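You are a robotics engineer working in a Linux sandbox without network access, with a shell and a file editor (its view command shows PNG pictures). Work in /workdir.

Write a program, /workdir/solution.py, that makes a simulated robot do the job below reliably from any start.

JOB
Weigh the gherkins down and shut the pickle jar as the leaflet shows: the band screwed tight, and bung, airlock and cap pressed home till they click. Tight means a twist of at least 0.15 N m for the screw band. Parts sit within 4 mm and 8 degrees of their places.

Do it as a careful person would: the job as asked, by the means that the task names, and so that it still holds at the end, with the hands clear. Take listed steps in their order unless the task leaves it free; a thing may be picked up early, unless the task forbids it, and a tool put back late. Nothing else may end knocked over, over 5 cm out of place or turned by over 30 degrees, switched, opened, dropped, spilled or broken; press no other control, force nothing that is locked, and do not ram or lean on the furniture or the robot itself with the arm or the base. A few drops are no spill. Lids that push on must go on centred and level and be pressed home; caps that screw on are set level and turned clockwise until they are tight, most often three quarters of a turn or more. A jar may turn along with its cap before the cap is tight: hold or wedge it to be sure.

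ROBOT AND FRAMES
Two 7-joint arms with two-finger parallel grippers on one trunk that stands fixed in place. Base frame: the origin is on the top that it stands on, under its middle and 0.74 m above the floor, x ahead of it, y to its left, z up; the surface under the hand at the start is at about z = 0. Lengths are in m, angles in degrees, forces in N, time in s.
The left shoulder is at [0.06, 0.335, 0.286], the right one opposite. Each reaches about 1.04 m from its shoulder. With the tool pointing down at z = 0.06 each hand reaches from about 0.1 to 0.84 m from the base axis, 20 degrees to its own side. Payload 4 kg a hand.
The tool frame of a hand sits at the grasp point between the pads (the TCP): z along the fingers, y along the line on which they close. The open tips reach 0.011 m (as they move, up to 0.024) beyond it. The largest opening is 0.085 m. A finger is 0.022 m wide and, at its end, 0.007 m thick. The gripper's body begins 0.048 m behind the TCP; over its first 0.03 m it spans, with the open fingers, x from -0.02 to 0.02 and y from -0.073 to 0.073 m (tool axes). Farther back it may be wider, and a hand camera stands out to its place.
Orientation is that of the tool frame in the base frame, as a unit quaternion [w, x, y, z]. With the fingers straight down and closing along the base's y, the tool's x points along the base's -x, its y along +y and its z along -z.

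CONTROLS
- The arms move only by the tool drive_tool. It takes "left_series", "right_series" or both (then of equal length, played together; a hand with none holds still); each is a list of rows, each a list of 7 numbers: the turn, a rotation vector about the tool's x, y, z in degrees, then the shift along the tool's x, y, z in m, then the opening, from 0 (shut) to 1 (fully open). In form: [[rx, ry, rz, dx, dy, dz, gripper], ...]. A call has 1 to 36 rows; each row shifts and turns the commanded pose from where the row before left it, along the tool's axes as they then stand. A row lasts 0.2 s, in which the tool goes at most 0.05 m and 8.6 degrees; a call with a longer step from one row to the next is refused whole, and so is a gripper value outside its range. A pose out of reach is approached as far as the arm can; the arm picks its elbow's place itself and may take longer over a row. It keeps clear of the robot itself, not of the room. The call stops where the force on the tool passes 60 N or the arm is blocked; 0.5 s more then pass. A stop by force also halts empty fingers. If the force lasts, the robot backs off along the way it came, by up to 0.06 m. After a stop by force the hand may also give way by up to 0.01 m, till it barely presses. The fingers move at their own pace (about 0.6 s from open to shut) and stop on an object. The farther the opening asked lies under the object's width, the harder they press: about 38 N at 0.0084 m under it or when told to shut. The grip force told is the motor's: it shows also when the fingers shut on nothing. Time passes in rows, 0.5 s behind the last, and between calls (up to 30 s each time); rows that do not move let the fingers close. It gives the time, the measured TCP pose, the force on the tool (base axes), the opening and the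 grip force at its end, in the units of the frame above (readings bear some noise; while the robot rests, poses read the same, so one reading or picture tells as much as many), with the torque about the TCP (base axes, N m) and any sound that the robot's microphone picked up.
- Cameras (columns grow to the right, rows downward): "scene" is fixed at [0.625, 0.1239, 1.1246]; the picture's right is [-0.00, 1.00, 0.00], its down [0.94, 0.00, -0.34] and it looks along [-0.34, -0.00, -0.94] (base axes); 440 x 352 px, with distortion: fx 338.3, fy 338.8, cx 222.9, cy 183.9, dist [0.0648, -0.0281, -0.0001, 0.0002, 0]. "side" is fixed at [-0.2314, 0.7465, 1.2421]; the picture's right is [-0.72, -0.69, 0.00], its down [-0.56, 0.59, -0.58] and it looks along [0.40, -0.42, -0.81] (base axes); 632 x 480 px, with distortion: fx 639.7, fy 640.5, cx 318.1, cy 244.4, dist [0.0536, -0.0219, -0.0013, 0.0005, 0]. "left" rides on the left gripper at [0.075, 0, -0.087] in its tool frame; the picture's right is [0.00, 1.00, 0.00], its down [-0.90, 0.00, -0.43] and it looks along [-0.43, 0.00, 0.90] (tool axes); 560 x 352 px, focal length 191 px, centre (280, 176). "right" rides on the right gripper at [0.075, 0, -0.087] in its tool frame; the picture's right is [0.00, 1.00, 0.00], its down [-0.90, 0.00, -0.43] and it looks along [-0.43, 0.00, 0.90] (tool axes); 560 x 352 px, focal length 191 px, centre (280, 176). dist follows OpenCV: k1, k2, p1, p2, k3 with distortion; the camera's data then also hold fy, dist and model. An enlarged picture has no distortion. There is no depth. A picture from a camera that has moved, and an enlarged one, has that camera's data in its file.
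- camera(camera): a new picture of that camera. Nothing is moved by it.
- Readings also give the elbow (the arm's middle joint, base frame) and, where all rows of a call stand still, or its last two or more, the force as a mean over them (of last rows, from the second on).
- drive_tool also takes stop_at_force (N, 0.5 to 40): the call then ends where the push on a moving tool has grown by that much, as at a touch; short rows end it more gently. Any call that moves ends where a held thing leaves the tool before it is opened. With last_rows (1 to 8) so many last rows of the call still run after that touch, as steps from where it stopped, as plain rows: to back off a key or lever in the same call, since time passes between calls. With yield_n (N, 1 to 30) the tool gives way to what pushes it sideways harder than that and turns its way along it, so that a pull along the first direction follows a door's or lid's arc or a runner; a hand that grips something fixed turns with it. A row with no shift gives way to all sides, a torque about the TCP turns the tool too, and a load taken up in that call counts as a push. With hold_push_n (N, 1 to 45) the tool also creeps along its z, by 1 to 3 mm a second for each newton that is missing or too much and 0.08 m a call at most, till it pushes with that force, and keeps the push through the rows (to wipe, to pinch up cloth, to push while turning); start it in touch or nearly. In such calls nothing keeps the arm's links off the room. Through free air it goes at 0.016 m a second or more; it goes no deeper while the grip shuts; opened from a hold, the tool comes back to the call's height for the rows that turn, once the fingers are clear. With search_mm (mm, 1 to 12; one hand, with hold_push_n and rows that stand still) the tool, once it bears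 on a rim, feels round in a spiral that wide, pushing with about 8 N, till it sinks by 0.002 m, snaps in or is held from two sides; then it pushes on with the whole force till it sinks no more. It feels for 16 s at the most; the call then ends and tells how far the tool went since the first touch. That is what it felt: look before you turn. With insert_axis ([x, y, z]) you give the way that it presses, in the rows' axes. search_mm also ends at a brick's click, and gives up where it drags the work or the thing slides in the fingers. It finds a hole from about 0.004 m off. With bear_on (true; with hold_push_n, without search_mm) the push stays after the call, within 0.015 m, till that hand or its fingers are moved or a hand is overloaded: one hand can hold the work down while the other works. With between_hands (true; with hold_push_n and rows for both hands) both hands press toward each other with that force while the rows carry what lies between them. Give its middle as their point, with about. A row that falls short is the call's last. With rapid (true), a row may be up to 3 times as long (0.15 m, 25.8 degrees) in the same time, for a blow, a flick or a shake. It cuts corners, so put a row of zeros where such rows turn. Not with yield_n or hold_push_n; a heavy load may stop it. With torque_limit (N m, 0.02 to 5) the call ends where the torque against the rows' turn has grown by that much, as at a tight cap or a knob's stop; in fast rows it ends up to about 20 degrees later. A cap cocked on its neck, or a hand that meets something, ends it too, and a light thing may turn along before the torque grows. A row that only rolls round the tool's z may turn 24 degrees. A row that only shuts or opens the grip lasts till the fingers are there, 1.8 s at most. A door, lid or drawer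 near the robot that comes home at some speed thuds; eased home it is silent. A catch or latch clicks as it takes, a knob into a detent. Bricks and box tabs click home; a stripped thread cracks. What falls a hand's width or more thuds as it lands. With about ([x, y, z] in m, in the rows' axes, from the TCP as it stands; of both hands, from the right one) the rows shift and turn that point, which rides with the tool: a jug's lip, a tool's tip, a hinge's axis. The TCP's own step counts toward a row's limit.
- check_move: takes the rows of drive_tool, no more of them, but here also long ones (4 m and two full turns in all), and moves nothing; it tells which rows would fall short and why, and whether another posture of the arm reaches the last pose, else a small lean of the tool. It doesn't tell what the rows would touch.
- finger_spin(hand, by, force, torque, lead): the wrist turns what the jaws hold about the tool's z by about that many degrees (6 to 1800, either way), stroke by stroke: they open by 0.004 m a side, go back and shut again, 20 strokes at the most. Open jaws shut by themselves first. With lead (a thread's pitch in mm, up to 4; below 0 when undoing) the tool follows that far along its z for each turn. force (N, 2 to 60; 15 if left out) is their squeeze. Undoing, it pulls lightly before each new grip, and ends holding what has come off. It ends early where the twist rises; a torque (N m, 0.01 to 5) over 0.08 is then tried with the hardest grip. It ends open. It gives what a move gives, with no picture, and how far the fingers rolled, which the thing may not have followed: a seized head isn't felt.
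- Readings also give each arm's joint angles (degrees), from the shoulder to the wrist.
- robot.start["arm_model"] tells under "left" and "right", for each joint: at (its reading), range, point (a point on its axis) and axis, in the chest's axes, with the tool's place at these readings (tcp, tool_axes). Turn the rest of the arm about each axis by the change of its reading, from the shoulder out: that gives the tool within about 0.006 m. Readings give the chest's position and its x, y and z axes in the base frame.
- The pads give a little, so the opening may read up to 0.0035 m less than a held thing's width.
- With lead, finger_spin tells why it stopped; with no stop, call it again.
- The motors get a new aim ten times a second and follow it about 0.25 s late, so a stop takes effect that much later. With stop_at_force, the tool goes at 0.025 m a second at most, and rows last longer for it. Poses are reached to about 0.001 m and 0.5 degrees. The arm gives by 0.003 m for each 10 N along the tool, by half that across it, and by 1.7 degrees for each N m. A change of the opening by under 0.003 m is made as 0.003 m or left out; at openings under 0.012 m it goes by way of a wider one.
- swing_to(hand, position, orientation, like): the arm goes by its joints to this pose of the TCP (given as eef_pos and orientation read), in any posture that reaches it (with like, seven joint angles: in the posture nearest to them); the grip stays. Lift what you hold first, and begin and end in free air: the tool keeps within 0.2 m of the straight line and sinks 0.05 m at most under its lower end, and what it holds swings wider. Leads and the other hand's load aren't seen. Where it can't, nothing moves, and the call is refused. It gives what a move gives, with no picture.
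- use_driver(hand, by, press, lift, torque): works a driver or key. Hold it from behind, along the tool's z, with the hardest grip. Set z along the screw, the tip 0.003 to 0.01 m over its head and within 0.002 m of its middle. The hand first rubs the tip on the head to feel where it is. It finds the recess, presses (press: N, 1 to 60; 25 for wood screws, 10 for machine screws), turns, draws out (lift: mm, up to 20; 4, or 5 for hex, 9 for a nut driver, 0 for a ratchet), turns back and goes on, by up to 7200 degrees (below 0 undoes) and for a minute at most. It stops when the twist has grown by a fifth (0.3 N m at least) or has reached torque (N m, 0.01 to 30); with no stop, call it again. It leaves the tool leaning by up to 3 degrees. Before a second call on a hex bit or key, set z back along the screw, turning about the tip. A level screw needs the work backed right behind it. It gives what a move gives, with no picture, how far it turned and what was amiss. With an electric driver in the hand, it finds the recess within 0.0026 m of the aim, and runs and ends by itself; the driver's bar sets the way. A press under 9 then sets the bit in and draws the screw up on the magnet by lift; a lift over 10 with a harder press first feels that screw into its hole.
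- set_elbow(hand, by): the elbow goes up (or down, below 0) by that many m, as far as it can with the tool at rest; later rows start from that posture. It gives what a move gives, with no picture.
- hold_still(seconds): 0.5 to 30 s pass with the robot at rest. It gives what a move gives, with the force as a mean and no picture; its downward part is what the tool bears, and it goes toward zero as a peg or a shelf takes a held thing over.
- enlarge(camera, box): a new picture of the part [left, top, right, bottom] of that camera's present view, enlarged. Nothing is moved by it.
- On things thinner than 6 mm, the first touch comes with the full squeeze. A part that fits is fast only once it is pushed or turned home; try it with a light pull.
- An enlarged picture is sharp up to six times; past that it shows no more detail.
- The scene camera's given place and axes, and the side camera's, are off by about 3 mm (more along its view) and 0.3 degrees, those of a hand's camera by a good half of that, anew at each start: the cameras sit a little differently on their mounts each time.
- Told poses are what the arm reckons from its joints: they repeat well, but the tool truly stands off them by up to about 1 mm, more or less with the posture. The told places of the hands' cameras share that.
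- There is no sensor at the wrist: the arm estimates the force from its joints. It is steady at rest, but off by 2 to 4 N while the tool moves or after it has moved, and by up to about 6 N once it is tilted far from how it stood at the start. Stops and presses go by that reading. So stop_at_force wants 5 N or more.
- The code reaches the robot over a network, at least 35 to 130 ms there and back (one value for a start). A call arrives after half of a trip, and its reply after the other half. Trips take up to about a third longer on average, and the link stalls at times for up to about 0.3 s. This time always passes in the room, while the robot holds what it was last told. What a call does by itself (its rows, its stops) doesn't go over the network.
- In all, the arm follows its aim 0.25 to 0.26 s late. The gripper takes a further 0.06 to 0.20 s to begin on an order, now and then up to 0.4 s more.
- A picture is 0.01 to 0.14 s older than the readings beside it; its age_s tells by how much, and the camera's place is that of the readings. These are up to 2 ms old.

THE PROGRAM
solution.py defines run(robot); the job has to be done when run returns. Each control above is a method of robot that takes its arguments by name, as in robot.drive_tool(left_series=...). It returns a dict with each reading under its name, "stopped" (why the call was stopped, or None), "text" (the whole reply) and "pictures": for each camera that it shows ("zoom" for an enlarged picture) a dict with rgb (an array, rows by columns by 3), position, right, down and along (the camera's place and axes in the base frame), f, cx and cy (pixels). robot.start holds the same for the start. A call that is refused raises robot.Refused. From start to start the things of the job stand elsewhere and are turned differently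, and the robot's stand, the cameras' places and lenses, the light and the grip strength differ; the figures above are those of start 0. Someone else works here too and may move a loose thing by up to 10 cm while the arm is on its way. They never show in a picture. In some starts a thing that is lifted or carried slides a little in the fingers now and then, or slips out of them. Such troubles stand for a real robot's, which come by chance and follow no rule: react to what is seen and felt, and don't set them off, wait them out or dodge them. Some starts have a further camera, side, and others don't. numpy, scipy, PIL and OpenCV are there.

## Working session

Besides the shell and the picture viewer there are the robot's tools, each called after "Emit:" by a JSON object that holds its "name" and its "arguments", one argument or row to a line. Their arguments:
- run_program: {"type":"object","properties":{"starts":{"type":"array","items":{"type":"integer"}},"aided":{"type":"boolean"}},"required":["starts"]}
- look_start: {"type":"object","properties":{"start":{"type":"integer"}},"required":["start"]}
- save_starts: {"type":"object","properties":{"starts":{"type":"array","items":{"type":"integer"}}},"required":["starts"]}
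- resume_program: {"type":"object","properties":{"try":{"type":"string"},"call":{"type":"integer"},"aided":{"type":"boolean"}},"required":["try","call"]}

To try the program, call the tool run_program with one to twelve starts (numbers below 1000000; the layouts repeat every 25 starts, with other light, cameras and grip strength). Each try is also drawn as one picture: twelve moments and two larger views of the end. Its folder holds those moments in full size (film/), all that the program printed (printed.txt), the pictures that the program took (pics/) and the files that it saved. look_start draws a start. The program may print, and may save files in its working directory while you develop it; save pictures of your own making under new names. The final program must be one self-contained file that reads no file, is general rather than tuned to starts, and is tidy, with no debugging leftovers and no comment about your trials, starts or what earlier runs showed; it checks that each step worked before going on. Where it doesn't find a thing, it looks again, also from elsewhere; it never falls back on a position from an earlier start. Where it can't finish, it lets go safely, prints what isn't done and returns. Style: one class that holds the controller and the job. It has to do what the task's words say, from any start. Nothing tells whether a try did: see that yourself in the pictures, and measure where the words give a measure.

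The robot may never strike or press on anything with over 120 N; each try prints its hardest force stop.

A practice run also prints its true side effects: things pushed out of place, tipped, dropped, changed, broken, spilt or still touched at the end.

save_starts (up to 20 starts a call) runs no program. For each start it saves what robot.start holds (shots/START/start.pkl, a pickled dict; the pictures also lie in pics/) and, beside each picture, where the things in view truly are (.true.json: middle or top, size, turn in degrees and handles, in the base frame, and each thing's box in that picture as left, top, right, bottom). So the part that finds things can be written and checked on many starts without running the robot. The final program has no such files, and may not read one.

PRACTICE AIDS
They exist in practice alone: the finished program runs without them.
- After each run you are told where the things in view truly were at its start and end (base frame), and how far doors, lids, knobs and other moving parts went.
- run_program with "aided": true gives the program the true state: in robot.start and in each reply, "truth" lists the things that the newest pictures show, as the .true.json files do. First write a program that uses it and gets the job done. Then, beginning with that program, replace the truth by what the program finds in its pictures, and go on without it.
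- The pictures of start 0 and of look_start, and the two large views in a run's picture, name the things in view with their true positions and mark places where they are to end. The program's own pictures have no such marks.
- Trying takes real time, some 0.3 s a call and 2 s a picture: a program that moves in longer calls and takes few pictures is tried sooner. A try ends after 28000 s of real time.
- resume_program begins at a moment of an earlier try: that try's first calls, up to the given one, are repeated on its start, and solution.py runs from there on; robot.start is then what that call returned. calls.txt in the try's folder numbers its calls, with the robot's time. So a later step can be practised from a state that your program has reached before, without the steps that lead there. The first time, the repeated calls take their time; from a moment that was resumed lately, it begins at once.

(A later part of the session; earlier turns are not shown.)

```bash
cd /workdir; wc -l src/*.py; cat tmp/sm.sh; cat dev/build.sh; ls runs | tail -15
```

```text
  199 src/a_geom.py
   83 src/b_mesh.py
  238 src/c_parts.py
  334 src/d_vision.py
  918 src/e_job.py
 1772 total
#!/bin/bash
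# short log: only the unusual
for r in "$@"; do echo "== $r"; grep -v "   \. \|   c \|   f v" /workdir/runs/$r/log.txt | grep -v "{ search\|{ recover\|= recover.*False\|= calib.*True\|= survey\|= plan\|= sight -> True\|= feel\|= close_on.*True\|= measure_hold\|= measure .*True\|= sits.*True\|= pick.*True\|= lower.*True\|= fit_part\|{ pick\|{ lower\|= inspect.*-> (\|{ twist\|{ press\|= press.*True\|heard: snap\|{ tighten\|= tighten\|NO ROUTE 0.03" | cut -c1-170 | awk '/{ fit_part/{printf "%s:%s%s ",$1,$4,$5; n=1; next} /= twist/{printf "%s ",$6; n=1; next} {if(n)print ""; n=0; print}'; done
#!/bin/bash
cd /workdir; cat src/[a-e]_*.py > solution.py; [ "$1" = dev ] && cat dev/wrap.py >> solution.py; python3 -c "
import ast;ast.parse(open('solution.py').read())"; wc -l solution.py
060_start6
060_start7
061_start2
062_start7
063_start7
064_start1
064_start10
064_start11
064_start13
064_start14
064_start15
064_start16
064_start17
064_start4
064_start6
```

```bash
cd /workdir; tmp/sm.sh 064_start{1,4,16,17} | cut -c1-220 | tail -150
```

```text
== 064_start1
43:grid 
  56   TODO {np.str_('cap'), np.str_('bung'), np.str_('weight 2'), np.str_('seal')}
76:weight1 
  91    SLIP swing_to the weight 1 slipped out of the hand ['(227.1,334.9,517.0 y5 t159.9)', '(219.3,156.7,198.2 y34 t179.6)']
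  98    = search weight 1 -> None (200.5,164.0,0.0 y36 t0.0)T(524,259,16 f0 y73 t0) T(223,175,16 f0 y34 t0)
133:weight2 
 149     >> drive_tool ['heard: thud']
 151   DROP weight 2 r 32 up 42 T(339,-260,16 f0 y-53 t0) T(340,28,146 f130 y93 t0) T(340,0,88 f0 y-90 t0)
 162     = search_jar weight 2 -> (355.9,12.5,210.0 y-91 t138.3) T(339,-260,16 f0 y-53 t0) T(340,28,146 f130 y93 t0)
 162    = search weight 2 -> None (355.9,12.5,210.0 y-91 t138.3)T(339,-260,16 f0 y-53 t0) T(340,28,146 f130 y93 t0)
 166    = measure left weight 2 -> False (355.9,12.5,210.0 y-91 t138.3)T(339,-260,16 f0 y-53 t0) T(340,28,146 f130 y93 t0)
 176     = search_jar weight 2 -> (351.3,13.9,209.5 y-84 t137.8) T(339,-260,16 f0 y-53 t0) T(340,28,146 f130 y93 t0)
 214    = search weight 2 -> None (321.0,-237.8,0.0 y-57 t0.0)T(339,-260,16 f0 y-53 t0) T(340,28,146 f130 y93 t0)
246:seal 
 262   SLIP swing_to the seal slipped out of the hand ['(208.9,-128.5,186.1 y15 t173.5)', '(227.7,-334.3,516.5 y-90 t160.0)']
 269    = search seal -> None (252.0,-120.0,0.0 y0 t0.0)T(253,-119,9 f-3 y81 t7)
310:lid 343:band (120,False) (170.7,False) (81.11,True) 484:bung 
 496    = close_on left -> False 
 522   DROP bung r 57 up 62 T(348,57,195 f184 y99 t0) T(340,1,88 f0 y-92 t0)
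 533     = search_jar bung -> (346.9,56.1,182.2 y1 t3.0) T(348,57,195 f184 y99 t0)
 533    = search bung -> None (346.9,56.1,182.2 y1 t3.0)T(348,57,195 f184 y99 t0)
571:cup 
 613      >> drive_tool ['stopped in row 3 (left hand): the held thing left the tool; the commanded pose is now the measured one']
613:float 648:cap 
 664     >> drive_tool ['heard: thud']
 666   DROP cap r 18 up 42 T(246,20,21 f-6 y150 t90) T(340,1,88 f0 y-92 t0)
 677     = search_jar cap -> None T(246,20,21 f-6 y150 t90)
 719    = search cap -> None (244.0,22.0,0.0 y0 t0.0)T(246,20,21 f-6 y150 t90)
 734     = search_jar cap -> None T(246,20,21 f-6 y150 t90)
 772    = search cap -> None (244.0,24.0,0.0 y0 t0.0)T(246,20,21 f-6 y150 t90)
 787     = search_jar cap -> None T(246,20,21 f-6 y150 t90)
 844  END ['grid', 'weight 1', 'weight 2', 'seal', 'lid', 'band', 'bung', 'cup', 'float'] t 1433.5 cpu 261.824081759
== 064_start4
43:grid 
  55   TODO {np.str_('band'), np.str_('weight 2'), np.str_('bung'), np.str_('cup')}
74:weight1 105:weight2 
 122     >> drive_tool ['heard: thud, thud']
 124   DROP weight 2 r 46 up 60 T(339,15,16 f0 y-44 t0) T(528,40,146 f130 y0 t0) T(500,40,88 f0 y0 t0)
 134     = search_jar weight 2 -> None T(339,15,16 f0 y-44 t0) T(528,40,146 f130 y0 t0)
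 174    = search weight 2 -> None (321.5,35.3,0.0 y-39 t0.0)T(339,15,16 f0 y-44 t0) T(528,40,146 f130 y0 t0)
209:seal 243:lid 277:band 
 290   = pick band -> False 
 290   { put_aside
 296   = put_aside -> None 
 313     >> drive_tool ['heard: thud']
 315   DROP band r 56 up 33 T(665,-166,24 f-19 y-163 t161) T(500,40,88 f0 y0 t0)
 325     = search_jar band -> None T(665,-166,24 f-19 y-163 t161)
 331    = search band -> None (668.0,-176.0,0.0 y0 t0.0)T(665,-166,24 f-19 y-163 t161)
 349   = pick band -> False 
 349   { put_aside
 354   = put_aside -> None 
 366   = pick band -> False 
 366   { put_aside
 371   = put_aside -> None 
 383   = pick band -> False 
 383   { put_aside
 388   = put_aside -> None 
 398    SLIP drive_tool the band slipped out of the hand ['(227.7,334.9,516.7 y-34 t160.0)', '(704.4,-121.7,101.7 y-78 t136.1)']
 403    = search band -> None (652.0,-132.0,0.0 y168 t0.0)T(654,-132,23 f0 y168 t180)
 420   = pick band -> False 
 420   { put_aside
 422    REFUSED swing_to it found no way there; nothing moved
 428   = put_aside -> None 
(119.8,False) (230.5,False) (27.54,True) 572:bung 
 595   DROP bung r 47 up 36 T(520,20,191 f170 y142 t63) T(497,48,88 f0 y-9 t0)
 604     = search_jar bung -> (522.0,10.2,185.6 y98 t62.5) T(520,20,191 f170 y142 t63)
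 604    = search bung -> None (522.0,10.2,185.6 y98 t62.5)T(520,20,191 f170 y142 t63)
 615    = close_on left -> False 
 625    = close_on left -> False 
 635    = close_on left -> False 
 645    = close_on left -> False 
 653     = search_jar bung -> (522.0,10.2,185.1 y100 t62.6) T(520,20,191 f170 y142 t63)
 710  END ['grid', 'weight 1', 'weight 2', 'seal', 'lid', 'band'] t 1461.9 cpu 474.033340542
== 064_start16
43:grid 
  55   TODO {np.str_('lid'), np.str_('grid'), np.str_('bung'), np.str_('weight 2')}
  58     >> drive_tool ['heard: thud']
  60   DROP grid r 71 up 44 T(368,-260,19 f-24 y20 t157) T(290,-100,88 f0 y-90 t0)
  69     = search_jar grid -> None T(368,-260,19 f-24 y20 t157)
  74    = search grid -> None (370.0,-276.0,0.0 y0 t0.0)T(368,-260,19 f-24 y20 t157)
 137  END [] t 204.6 cpu 37.15927357899999
== 064_start17
43:grid 
  55   TODO {np.str_('cup'), np.str_('weight 1'), np.str_('seal'), np.str_('cap')}
75:weight1 
  91     >> drive_tool ['heard: thud, thud']
  93   DROP weight 1 r 59 up 59 T(458,485,16 f0 y-6 t0) T(346,130,12 f-12 y-93 t132) T(340,0,88 f0 y-90 t0)
 104     = search_jar weight 1 -> None T(458,485,16 f0 y-6 t0) T(346,130,12 f-12 y-93 t132)
 109    = search weight 1 -> None (345.2,150.0,0.0 y-93 t0.0)T(458,485,16 f0 y-6 t0) T(346,130,12 f-12 y-93 t132)
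 126   = pick weight 1 -> False 
 126   { put_aside
 128    REFUSED swing_to it found no way there; nothing moved
 134   = put_aside -> None 
172:weight2 206:seal 
 224   DROP seal r 55 up 55 T(253,-154,11 f-2 y-122 t172) T(340,0,88 f0 y-90 t0)
 234     = search_jar seal -> None T(253,-154,11 f-2 y-122 t172)
 274    = search seal -> None (252.0,-154.0,0.0 y0 t0.0)T(253,-154,11 f-2 y-122 t172)
308:lid 343:band (120.1,False) (170.1,False) (81.14,True) 481:bung 523:cup 
 541   DROP cup r 50 up 40 T(313,-43,201 f173 y-60 t91) T(341,1,88 f0 y-91 t0)
 552     = search_jar cup -> (286.3,-59.9,200.5 y-102 t91.3) T(313,-43,201 f173 y-60 t91)
 552    = search cup -> None (286.3,-59.9,200.5 y-102 t91.3)T(313,-43,201 f173 y-60 t91)
589:float 625:cap 
 643   DROP cap r 44 up 71 T(304,-14,195 f180 y-61 t8) T(341,1,88 f0 y-91 t0)
 654     = search_jar cap -> None T(304,-14,195 f180 y-61 t8)
 713  END ['grid', 'weight 1', 'weight 2', 'seal', 'lid', 'band', 'bung', 'cup', 'float'] t 1228.3 cpu 212.930576021
```

```bash
cd /workdir; sed -n 1,470p src/e_job.py
```

```text
# ---------------------------------------------------------------- the job

class PickleJarJob:
    """Finds the parts with the hand cameras and fits them to the jar one by one, checking each."""

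    def __init__(self, robot):
        self.robot = robot
        self.readings = dict(robot.start)
        self.opening = dict.fromkeys(HANDS, FULL_OPENING)
        self.camera_error = dict.fromkeys(HANDS, np.eye(4))
        self.tint = dict.fromkeys(HANDS, 0.0)
        self.trail = {hand: deque(maxlen=10) for hand in HANDS}     # the postures that each arm came through
        self.clicks = 0
        self.loose = {}      # poses of the things on the table
        self.built = {}      # poses of the jar and of the parts on it
        self.held = None     # the part being carried, with its pose in the tool frame
        self.dropped = set()
        self.done = []
        self.gherkins = 0.0

    # ------------------------------------------------------------ moving

    def call(self, control, **arguments):
        reply = getattr(self.robot, control)(**arguments)
        self.readings.update(reply)
        heard = [row for row in reply["text"].splitlines() if row.startswith("heard")]
        self.clicks += sum(row.count("snap") + row.count("click") for row in heard)
        if self.held and "left the tool" in (reply["stopped"] or ""):
            self.lose()
        return reply

    def lose(self):
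        """Notes where the part has slipped out of the hand, and breaks off what was being done with it."""
        held, self.held = self.held, None
        self.loose[held.name] = self.tool(held.hand) @ held.pose
        self.dropped.add(held.name)
        raise InterruptedError(f"the {held.name} slipped out of the hand")

    def tool(self, hand):
        pose = shift(*self.readings[hand + "_eef_pos"])
        pose[:3, :3] = Rotation.from_quat(np.roll(self.readings[hand + "_orientation"], -1)).as_matrix()
        return pose

    def joints(self, hand):
        return np.array(self.readings[hand + "_joint angles"]) * JOINT_SIGNS[hand]

    def force(self, hand):
        return np.array(self.readings[hand + "_wrist_force"])

    def drive(self, hand, steps, **options):
        """Runs steps, each a shift and a rotation vector in the tool's axes; tells whether all of them ran."""
        rows = [[*np.roll(step, 3).tolist(), min(self.opening[hand] / FULL_OPENING, 1.0)] for step in steps]
        return not any(self.call("drive_tool", **{hand + "_series": rows[first:first + 36]}, **options)["stopped"]
                       for first in range(0, len(rows), 36))

    def move(self, hand, goal, pace=0.02, **options):
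        poses = [self.tool(hand), *line(self.tool(hand), goal, pace)]
        return self.drive(hand, [between(a, b) for a, b in zip(poses, poses[1:])], **options)

    def grip(self, hand, opening):
        self.opening[hand] = float(opening)
        if not self.drive(hand, [np.zeros(6)]):
            self.drive(hand, [np.zeros(6)])

    def settle(self, hand, goal):
        """Goes to a pose nearby and corrects what the arm has left over."""
        for _ in range(4):
            free = self.move(hand, goal, 0.004, stop_at_force=10)
            left = between(self.tool(hand), goal)
            if not free or (apart(self.tool(hand), goal) < 0.25 * MM and np.linalg.norm(left[3:]) < 0.4):
                break

    def feel(self, hand, goal, force=6):
        """Goes gently toward a pose until there or until something stays in the way; gives the way left."""
        left = np.inf
        for _ in range(6):
            before = left
            free = self.move(hand, goal, 0.002, stop_at_force=force)
            left = np.linalg.norm(between(self.tool(hand), goal)[:3])
            if free or before - left < 0.5 * MM:
                break
        return left

    def swing(self, hand, joints, splits=3):
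        """Turns all joints evenly to a posture, in legs where the tool would stray far; tells whether it got there."""
        tools = arm_frames(hand, np.linspace(self.joints(hand), joints, 15))[2]
        way = tools[:, :3, 3]
        stray = np.linalg.norm(way - np.linspace(way[0], way[-1], len(way)), axis=1).max()
        if not splits or (stray < 0.15 and way[:, 2].min() > way[[0, -1], 2].min() - 0.03):
            turn = np.roll(Rotation.from_matrix(tools[-1, :3, :3]).as_quat(), 1)
            with suppress(self.robot.Refused):
                if self.call("swing_to", hand=hand, position=way[-1].tolist(), orientation=turn.tolist(),
                             like=(joints * JOINT_SIGNS[hand]).tolist())["stopped"]:
                    raise RuntimeError(f"the {hand} arm was stopped on its way")
                self.trail[hand].append(joints)
                return True
        halfway = (self.joints(hand) + joints) / 2
        return splits > 0 and self.swing(hand, halfway, splits - 1) and self.swing(hand, joints, splits - 1)

    # ------------------------------------------------------------ keeping clear

    def clearance(self, hand, opening=None, ignore=None, loaded=True, fingers=True, other_arm=PARKED):
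        """A function that gives, for postures of an arm, the narrowest gap to anything around."""
        carried = hand_balls(self.opening[hand] if opening is None else opening)
        near_table = np.arange(len(carried)) < PAD_BALLS
        if not fingers:
            keep = carried[:, 2] < -0.025
            carried, near_table = carried[keep], near_table[keep]
        if loaded and self.held and self.held.hand == hand:
            load = apply(self.held.pose, CLOUDS[kind_of(self.held.name)][::2])
            carried = np.vstack([carried, np.c_[load, np.full(len(load), 0.002)]])
            near_table = np.r_[near_table, np.ones(len(load), bool)]
        things = {**self.loose, **self.built}
        points = np.vstack([[0, 0, -1]] + [apply(pose, CLOUDS[kind_of(name)])
                                           for name, pose in things.items() if name != ignore])
        tree = cKDTree(points)
        other, other_radii = arm_balls(OTHER[hand], other_arm, hand_balls(FULL_OPENING)[PAD_BALLS - 1:])
        walls = []
        if "leaflet" in things:
            facing = heading(things["leaflet"][:, 1])
            normals = rot(2, [facing, 90 * round(facing / 90)])[:, :3, 0]
            walls += [(normal, normal @ things["leaflet"][:3, 3] + 0.125) for normal in normals]
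            walls += [(normal, max(least, (points @ normal).max() + 0.04))
                      for normal, least in zip(np.array([[1, 0, 0], [0, 1, 0], [0, -1, 0]]), (1.0, 0.6, 0.6))]

        def gaps(joints):
            centres, radii = arm_balls(hand, joints, carried)
            x, y, z = np.moveaxis(centres, -1, 0)

            def column(axis, radius, top):
                beside, above = np.hypot(x - axis[0], y - axis[1]) - radius, z - top
                return np.hypot(np.maximum(beside, 0), np.maximum(above, 0))

            on_hand = np.arange(len(radii)) < len(carried)
            gap = np.min([
                z + 0.012 * np.r_[near_table, np.zeros(len(radii) - len(carried))],
                tree.query(centres, distance_upper_bound=0.12)[0] - 0.001,
                column((0, 0), 0.056, 0.11), column((np.minimum(0.025 - 0.25 * z, 0), 0), 0.035, 2.0),
                column(SHOULDER[OTHER[hand]], 0.07, 0.36), np.where(on_hand, column(SHOULDER[hand], 0.063, 0.34), 1),
                reduce(np.minimum, (np.linalg.norm(centres - centre, axis=2) - radius - 0.03
                                    for centre, radius in zip(other[0], other_radii))),
                *(limit - centres @ normal for normal, limit in walls)], 0)
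            return (gap - radii).min(1)

        return gaps

    def route(self, hand, goal, room):
        """Postures that lead to a goal posture and keep this much room, except near the ends; else None."""
        gaps = self.clearance(hand, other_arm=self.joints(OTHER[hand]))
        nodes = np.array([self.joints(hand), goal, *detours(hand, self.joints(hand)), *detours(hand, goal),
                          *self.trail[hand]])
        ends, end_gaps = arm_frames(hand, nodes[:2])[2][:, :3, 3], gaps(nodes[:2])

        def passable(joints):
            distance = np.linalg.norm(arm_frames(hand, joints)[2][:, None, :3, 3] - ends, axis=2)
            return gaps(joints) >= np.minimum((end_gaps - 0.002 + 4 * room * distance).min(1), room)

        def span(a, b):
            return np.abs((nodes[a] - nodes[b]) * [1, 1, 1, 1, 0.5, 0.5, 0.2]).max()

        queue, unreached = [(0.0, 0.0, [0])], set(np.flatnonzero(passable(nodes)))
        while queue:
            _, length, way = heapq.heappop(queue)
            if way[-1] not in unreached:
                continue
            if len(way) > 1:
                leg = np.linspace(nodes[way[-2]], nodes[way[-1]], int(span(*way[-2:]) / 1.2) + 3)
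                if not (passable(leg[::5]).all() and passable(leg).all()):
                    continue
            if way[-1] == 1:
                return nodes[way[1:]]
            unreached.remove(way[-1])
            for node in unreached:
                longer = length + span(way[-1], node) + 15
                heapq.heappush(queue, (longer + span(node, 1) + 15 * (node != 1), longer, way + [node]))
        return None

    def reach(self, hand, joints):
        """Takes an arm to a posture by a free route; tells whether there was one."""
        for room in (0.03, 0.012):
            way = self.route(hand, joints, room)
            if way is not None and all(self.swing(hand, posture) for posture in way):
                return True
        return False

    def park(self, hand):
        if np.abs(self.joints(hand) - PARKED)[:6].max() > 3:
            wrist = np.clip(self.joints(hand)[6], -90, 90)
            if not self.reach(hand, np.r_[PARKED[:6], wrist]):
                raise RuntimeError(f"the {hand} arm has no free way back")

    def travel(self, hand, goal):
        """Parks the other arm and takes the tool to a pose; tells whether there was a free route."""
        self.park(OTHER[hand])
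        return self.reach(hand, arm_joints(hand, goal))

    def easiest(self, hand, tools, costs=0.0, gap=0.004, **options):
        """Indices and costs of the sequences of tool poses that an arm can follow clear of things, best first."""
        costs = costs + strain(hand, tools).max(1) + 0.01 * np.abs(
            arm_joints(hand, tools[:, 0]) - self.joints(hand)).max(1)
        joints = arm_joints(hand, tools)
        costs[np.abs(np.diff(joints, axis=1)).max((1, 2), initial=0) > 60] = np.inf
        able = np.flatnonzero(costs < np.inf)
        if len(able):
            gaps = self.clearance(hand, **options)(joints[able].reshape(-1, 7)).reshape(len(able), -1).min(1)
            costs[able] += 400 * np.maximum(gap + 0.012 - gaps, 0)
            able = able[gaps > gap]
        able = able[np.argsort(costs[able])]
        return able, costs[able]

    # ------------------------------------------------------------ looking

    def own_model(self, hand):
        """What may hide things from a hand's camera: the robot itself."""
        model = POST + hand_model(self.tool(hand), self.readings[hand + "_opening"])
        return model + [link for side in HANDS for link in arm_model(side, self.joints(side))]

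    def load_model(self, hand, fuller=0.045):
        """The part in a hand; the soft bung is a little fuller than the opening between the fingers."""
        if not self.held or self.held.hand != hand:
            return []
        squash = np.eye(4)
        if self.held.name == "bung":
            squash[1, 1] = np.clip(self.readings[hand + "_opening"] / self.held.width + fuller, 0.3, 1)
        return [(SHAPES[kind_of(self.held.name)], self.tool(hand) @ squash @ self.held.pose)]

    def enlarge(self, hand, box):
        picture = self.call("enlarge", camera=hand, box=[int(round(edge)) for edge in box])["pictures"]["zoom"]
        return untinted(make_view(picture, self.camera_error[hand]), self.tint[hand])

    def hand_camera(self, hand):
        return SimpleNamespace(pose=self.tool(hand) @ CAMERA_MOUNT, lens=HAND_LENS, size=HAND_PICTURE)

    def zoom(self, hand, points, margin):
        """A still, enlarged view of some points and a margin around them, without the robot."""
        self.call("hold_still", seconds=0.5)
        pixels = project(self.hand_camera(hand), points[:, None] + margin * np.r_[np.eye(3), -np.eye(3)])
        whole = np.array(HAND_PICTURE)
        low, high = np.clip(pixels.min((0, 1)), 0, whole), np.clip(pixels.max((0, 1)), 0, whole)
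        half = whole * np.clip(((high - low) / whole).max(), 0.17, 1) / 2
        middle = np.clip((low + high) / 2, half, whole - half)
        return without(self.enlarge(hand, [*(middle - half), *(middle + half)]), self.own_model(hand), 1)

    def wide_views(self, hand):
        self.call("hold_still", seconds=0.5)
        return [without(self.enlarge(hand, box), self.own_model(hand), 1)
                for box in ([0, 8, 300, 197], [260, 8, 560, 197])]

    def calibrate(self, hand):
        """Finds a camera's tint from the table and its seat on the mount from the open pads; tells whether it could."""
        self.call("hold_still", seconds=0.5)
        self.camera_error[hand], self.tint[hand] = np.eye(4), 0.0
        self.tint[hand] = table_tint(without(self.enlarge(hand, [0, 0, *HAND_PICTURE]), self.own_model(hand)))
        view = self.enlarge(hand, [172, 172, 388, 308])
        motion, support = fit([view], [(OPEN_PADS, self.tool(hand))], view.pose, (2, 2, 2, 0.08, 0.08, 0.08))
        if support > 0.6:
            self.camera_error[hand] = np.linalg.inv(motion @ view.pose) @ view.pose
        return support > 0.6

    def survey_views(self, stations, calibrating=False):
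        views = []
        for hand in HANDS:
            uncalibrated = calibrating
            for x, y, z, forward in stations:
                camera = shift(x, y * np.sign(SHOULDER[hand][1]), z) @ rot(1, -forward) @ rot(2, 180) @ TOOL_DOWN
                if self.travel(hand, camera @ shift(*-CAMERA_MOUNT[:3, 3])):
                    uncalibrated = uncalibrated and not self.calibrate(hand)
                    views += self.wide_views(hand)
        return views

    def look_at(self, hand, target, radius, tools, distances, slant_cost=0.15):
        """Takes a camera, turned as in one of these tool poses, to where it sees a level circle best."""
        camera = self.hand_camera(hand)
        hiding = hand_model(self.tool(hand), self.readings[hand + "_opening"]) + self.load_model(hand)
        clear = cv2.erode(1 - cover(camera, hiding), np.ones((9, 9)), borderValue=0)
        aims = np.array([(u, v, 1) for u in range(130, 431, 30) for v in range(40, 221, 20)])
        aims = aims @ np.linalg.inv(HAND_LENS).T
        aims = (np.multiply.outer(distances, aims / np.linalg.norm(aims, axis=1, keepdims=True))).reshape(-1, 3)
        poses, costs = [], []
        for tool in tools:
            axes = (tool @ CAMERA_MOUNT)[:3, :3]
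            seen = (aims[:, None] + (circle(target, radius) - target[:3, 3]) @ axes) @ HAND_LENS.T
            share = sample(clear, seen[..., :2] / np.maximum(seen[..., 2:], 0.01)).mean(1)
            rays = aims @ axes.T
            lengths = np.linalg.norm(rays, axis=1)
            cost = 40 * (1 - share) + slant_cost * np.degrees(np.arccos(-rays[:, 2] / lengths)) + 60 * lengths
            for best in np.argsort(cost)[:max(300 // len(tools), 6)]:
                pose = tool.copy()
                pose[:3, 3] = target[:3, 3] - rays[best] - tool[:3, :3] @ CAMERA_MOUNT[:3, 3]
                poses.append(pose)
                costs.append(cost[best])
        self.park(OTHER[hand])
        order, _ = self.easiest(hand, np.array(poses)[:, None], np.array(costs), gap=0.015)
        return any(self.travel(hand, poses[index]) for index in order[:5])

    def candidates(self, views, name, rests, middle=(0.5, 0.0), half=(0.56, 0.64), pitch=0.002, floor=0.0):
        """Places on the table, or on a level of the jar, where these views may show a thing, as (score, pose)."""
        kind = kind_of(name)
        known = [(MASKS[kind_of(other)], pose) for other, pose in {**self.loose, **self.built}.items()
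                 if other != name and (kind, other) != ("seal", "cross") and (not floor or kind_of(other) == kind)]
        views = [without(view, known) for view in views]
        found = [(score * (0.85 if index else 1), pose) for index, rest in enumerate(rests)
                 for score, pose in spot(views, kind, rest, middle, half, pitch, floor)]

        def possible(pose):
            if floor:
                return apart(pose @ shift(*MIDDLES[kind]), self.built["jar"]) < 0.066
            along, behind, _ = apply(np.linalg.inv(self.loose["leaflet"]) @ pose, MIDDLES[kind])
            return behind < (-0.1 if abs(along) < 0.222 else 0.09)

        return sorted((place for place in found if possible(place[1])), key=itemgetter(0), reverse=True)

    def survey(self):
        """Looks over the table, from more places if need be, until everything is found."""
        views = []
        for stations, strictness in zip(SURVEYS, STRICTNESS):
            views += self.survey_views(stations, calibrating=not views)
            self.loose, self.built = {}, {}
            score, leaflet = spot_leaflet(views)
            missing = ["leaflet"]
            if score > strictness * LEAST_SCORE["leaflet"]:
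                self.loose["leaflet"] = leaflet
                missing = []
                for name in SEARCH_ORDER:
                    found = self.candidates(views, name, RESTS[kind_of(name)][:1])
                    if found and found[0][0] > strictness * LEAST_SCORE[kind_of(name)]:
                        (self.built if name == "jar" else self.loose)[name] = found[0][1]
                    else:
                        missing.append(name)
            if not missing:
                return
        if {"leaflet", "jar"} & set(missing):
            raise RuntimeError(f"the {missing[0]} was not found")

    def search(self, name, doubted=()):
        """Looks for a lost part: on the jar if it fell there, near its last place, then all over the table.

        Doubted places count for less.
        """
        kind, last, views = kind_of(name), self.loose.pop(name, None), []
        if name in self.dropped and last is not None and apart(last, self.built["jar"]) < 0.15:
            pose = self.search_jar(name)
            if pose is not None and all(middles_apart(kind, pose, place) > 0.005 for place in doubted):
                self.loose[name] = pose
                return

        def odds(pose):
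            nearness = 0 if last is None else np.exp(-(apart(pose, last) / 0.2) ** 2)
            return (1 + nearness) * 0.4 ** sum(middles_apart(kind, pose, place) < 0.02 for place in doubted)

        for stations, strictness in ((None, 1), *zip(SURVEYS, STRICTNESS)):
            if stations:
                views += self.survey_views(stations)
            elif last is not None:
                hand = self.watch(shift(*last[:3, 3]), 0.13, (0.34, 0.42))
                views += self.wide_views(hand) if hand else []
            found = [(score * odds(pose), pose) for score, pose in self.candidates(views, name, RESTS[kind])]
            score, pose = max(found, key=itemgetter(0), default=(0, None))
            if score > strictness * LEAST_SCORE[kind]:
                self.loose[name] = pose
                return
        raise RuntimeError(f"the {name} was not found within reach")

    def search_jar(self, name):
        """The pose of a part that has fallen into or onto the jar, as two views agree on it; else None."""
        kind, top, views = kind_of(name), shift(*self.built["jar"][:2, 3], JAR_LEVELS[0]), []
        for aside in (-0.04, 0.04):
            hand = self.watch(top @ shift(y=aside), 0.1, (0.2, 0.24, 0.28))
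            if not hand:
                return None
            views.append(self.zoom(hand, circle(top, 0.08), 0.02))
        fits = [(pose, support) for floor in JAR_LEVELS[:1 if "lid" in self.built else 2]
                for pose, support in self.leaning_fits(views, name, top[:2, 3], floor)
                if support > GOOD_SUPPORT and all(coloured(view, kind, pose) for view in views)]
        return best_fit(views[0], kind, fits)

    def watch(self, place, radius, distances):
        """Takes the nearest camera to where it sees a level circle; gives its hand, or None."""
        tools = [spin @ rot(1, tilt) @ TOOL_DOWN for spin in spins(12) for tilt in (0, -20, -40)]
        for hand in sorted(HANDS, key=lambda side: np.linalg.norm(SHOULDER[side] - place[:3, 3])):
            self.park(OTHER[hand])
            self.grip(hand, FULL_OPENING)
            if self.look_at(hand, place, radius, tools, distances):
                return hand
        return None

    def leaning_fits(self, views, name, middle, floor):
        """Poses and supports of a fallen part that may lean on something near a point, in any way."""
        kind = kind_of(name)
        for _, pose in self.candidates(views, name, TUMBLES[kind], middle, (0.1, 0.1), 0.002, floor)[:70]:
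            for doubt in ((4, 4, 8, 10, 10, 10), (2, 2, 4, 4, 4, 4)):
                pose, support = refine(views, kind, pose, doubt)
            if (0.12 if floor else -0.003) < lowest(kind, pose) < floor + 0.03:
                yield pose, 0.9 * support

    def measure(self, hand, name):
        """Takes a close look at a loose part and corrects its pose; tells whether it is there."""
        kind, pose, fallen = kind_of(name), self.loose[name], name in self.dropped
        middle, floor = apply(pose, MIDDLES[kind]), lowest(kind, pose) * (pose[2, 3] > 0.1)
        view = self.zoom(hand, apply(pose, SHAPES[kind].corners), 0.035 if fallen else 0.022)

        def fitted(guess):
            turn = 7 * (kind in KEYED or lying(guess))
            return refine([view], kind, guess, (4, 4, 4, 5, 5, 0) if kind == "seal" else (4, 4, 0.5, 0.3, 0.3, turn))

        fits = [fitted(pose)]
        if fits[0][1] < 0.75 or fallen:
            guesses = [guess for rest in RESTS[kind]
                       for _, guess in self.candidates([view], name, [rest], middle, (0.1, 0.1), 0.001, floor)[:2]]
            guesses += [swivel(apply(guess, MIDDLES[kind]), 180) @ guess
                        for guess in [pose, *guesses[::2]] if lying(guess)]
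            fits += map(fitted, guesses)
        if fallen:
            fits += self.leaning_fits([view], name, middle, floor)
        pose = best_fit(view, kind, fits)
        if pose is not None:
            self.loose[name] = pose
        return pose is not None

    def measure_hold(self):
        """Checks that the part is still in the hand, and whether it has stayed, sunk or slid in any other way."""
        hand, kind = self.held.hand, kind_of(self.held.name)
        view = self.zoom(hand, apply(self.tool(hand) @ self.held.pose, SHAPES[kind].corners), 0.01)
        view = heightened(view) if kind == "cup" else view
        tool = self.tool(hand)
        if self.readings[hand + "_opening"] < 0.3 * self.held.width or self.readings[hand + "_gripper_force"] < 1:
            self.lose()
        soft = kind == "bung"
        models = [self.load_model(hand, fuller) for fuller in ((0.02, 0.045, 0.07) if soft else (0,))]
        pads = tool @ shift(z=0.015)
        plumb = pads @ rot(1, heading(-tool[2, [2, 0]]))
        motion, support = np.eye(4), 0.24
        for frame, doubt, lead in ((pads, (1, 0.4, 0.4, 0.4, 0.6, 0.7), 0.06),
                                   (plumb, (0.4, 0.4, 4, 0.4, 1, 0.7), 0.02),
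                                   (pads, (1.2 if soft else 5, 0.4, 5, 0.6, 8, 1), 0.06)):
            found = max((fit([view], model, frame, doubt) for model in models), key=itemgetter(1))
            if found[1] > support + lead:
                motion, support = found
        self.held.pose = np.linalg.inv(tool) @ motion @ tool @ self.held.pose

    def landmarks(self):
        """The parts by which the jar's place is best seen now, and the circle that takes them in."""
        names = list(self.built)
        if "lid" in names:
            names = [name for name in ("band", "lid", "bung")[:2 if "cup" in names else 3] if name in names]
        return names, shift(*self.built["jar"][:2, 3], 0.18 if "lid" in names else 0.172)

    def sight(self, view, doubt):
        """Corrects the place of the jar, with all that is on it; tells whether it was seen."""
        names, top = self.landmarks()
        if "cup" in self.built:
            view = without(view, [(SHAPES["cup"], self.built["cup"])])
        model = [(SHAPES[kind_of(name)], self.built[name]) for name in names]
        motion, support = fit([heightened(view) if "jar" in names else view], model, top, doubt)
        if support < LEAST_SUPPORT:
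            return False
        self.built = {name: motion @ pose for name, pose in self.built.items()}
        if "band" in names and "cup" not in self.built:
            name = names[-1]
            around = without(view, [(SHAPES["band"], self.built["band"])])
            pose, support = refine([around], name, self.built[name], (1.2, 1.2, 0, 0, 0, 0))
            if support > 0.7:
                self.built[name] = pose
        self.built = {name: shift(z=-motion[2, 3]) @ pose for name, pose in self.built.items()}
        return True

    def sight_jar(self, hand, tool):
        """Looks at the jar past the hand, turned as it will be there, and follows the jar if it has been moved."""
```

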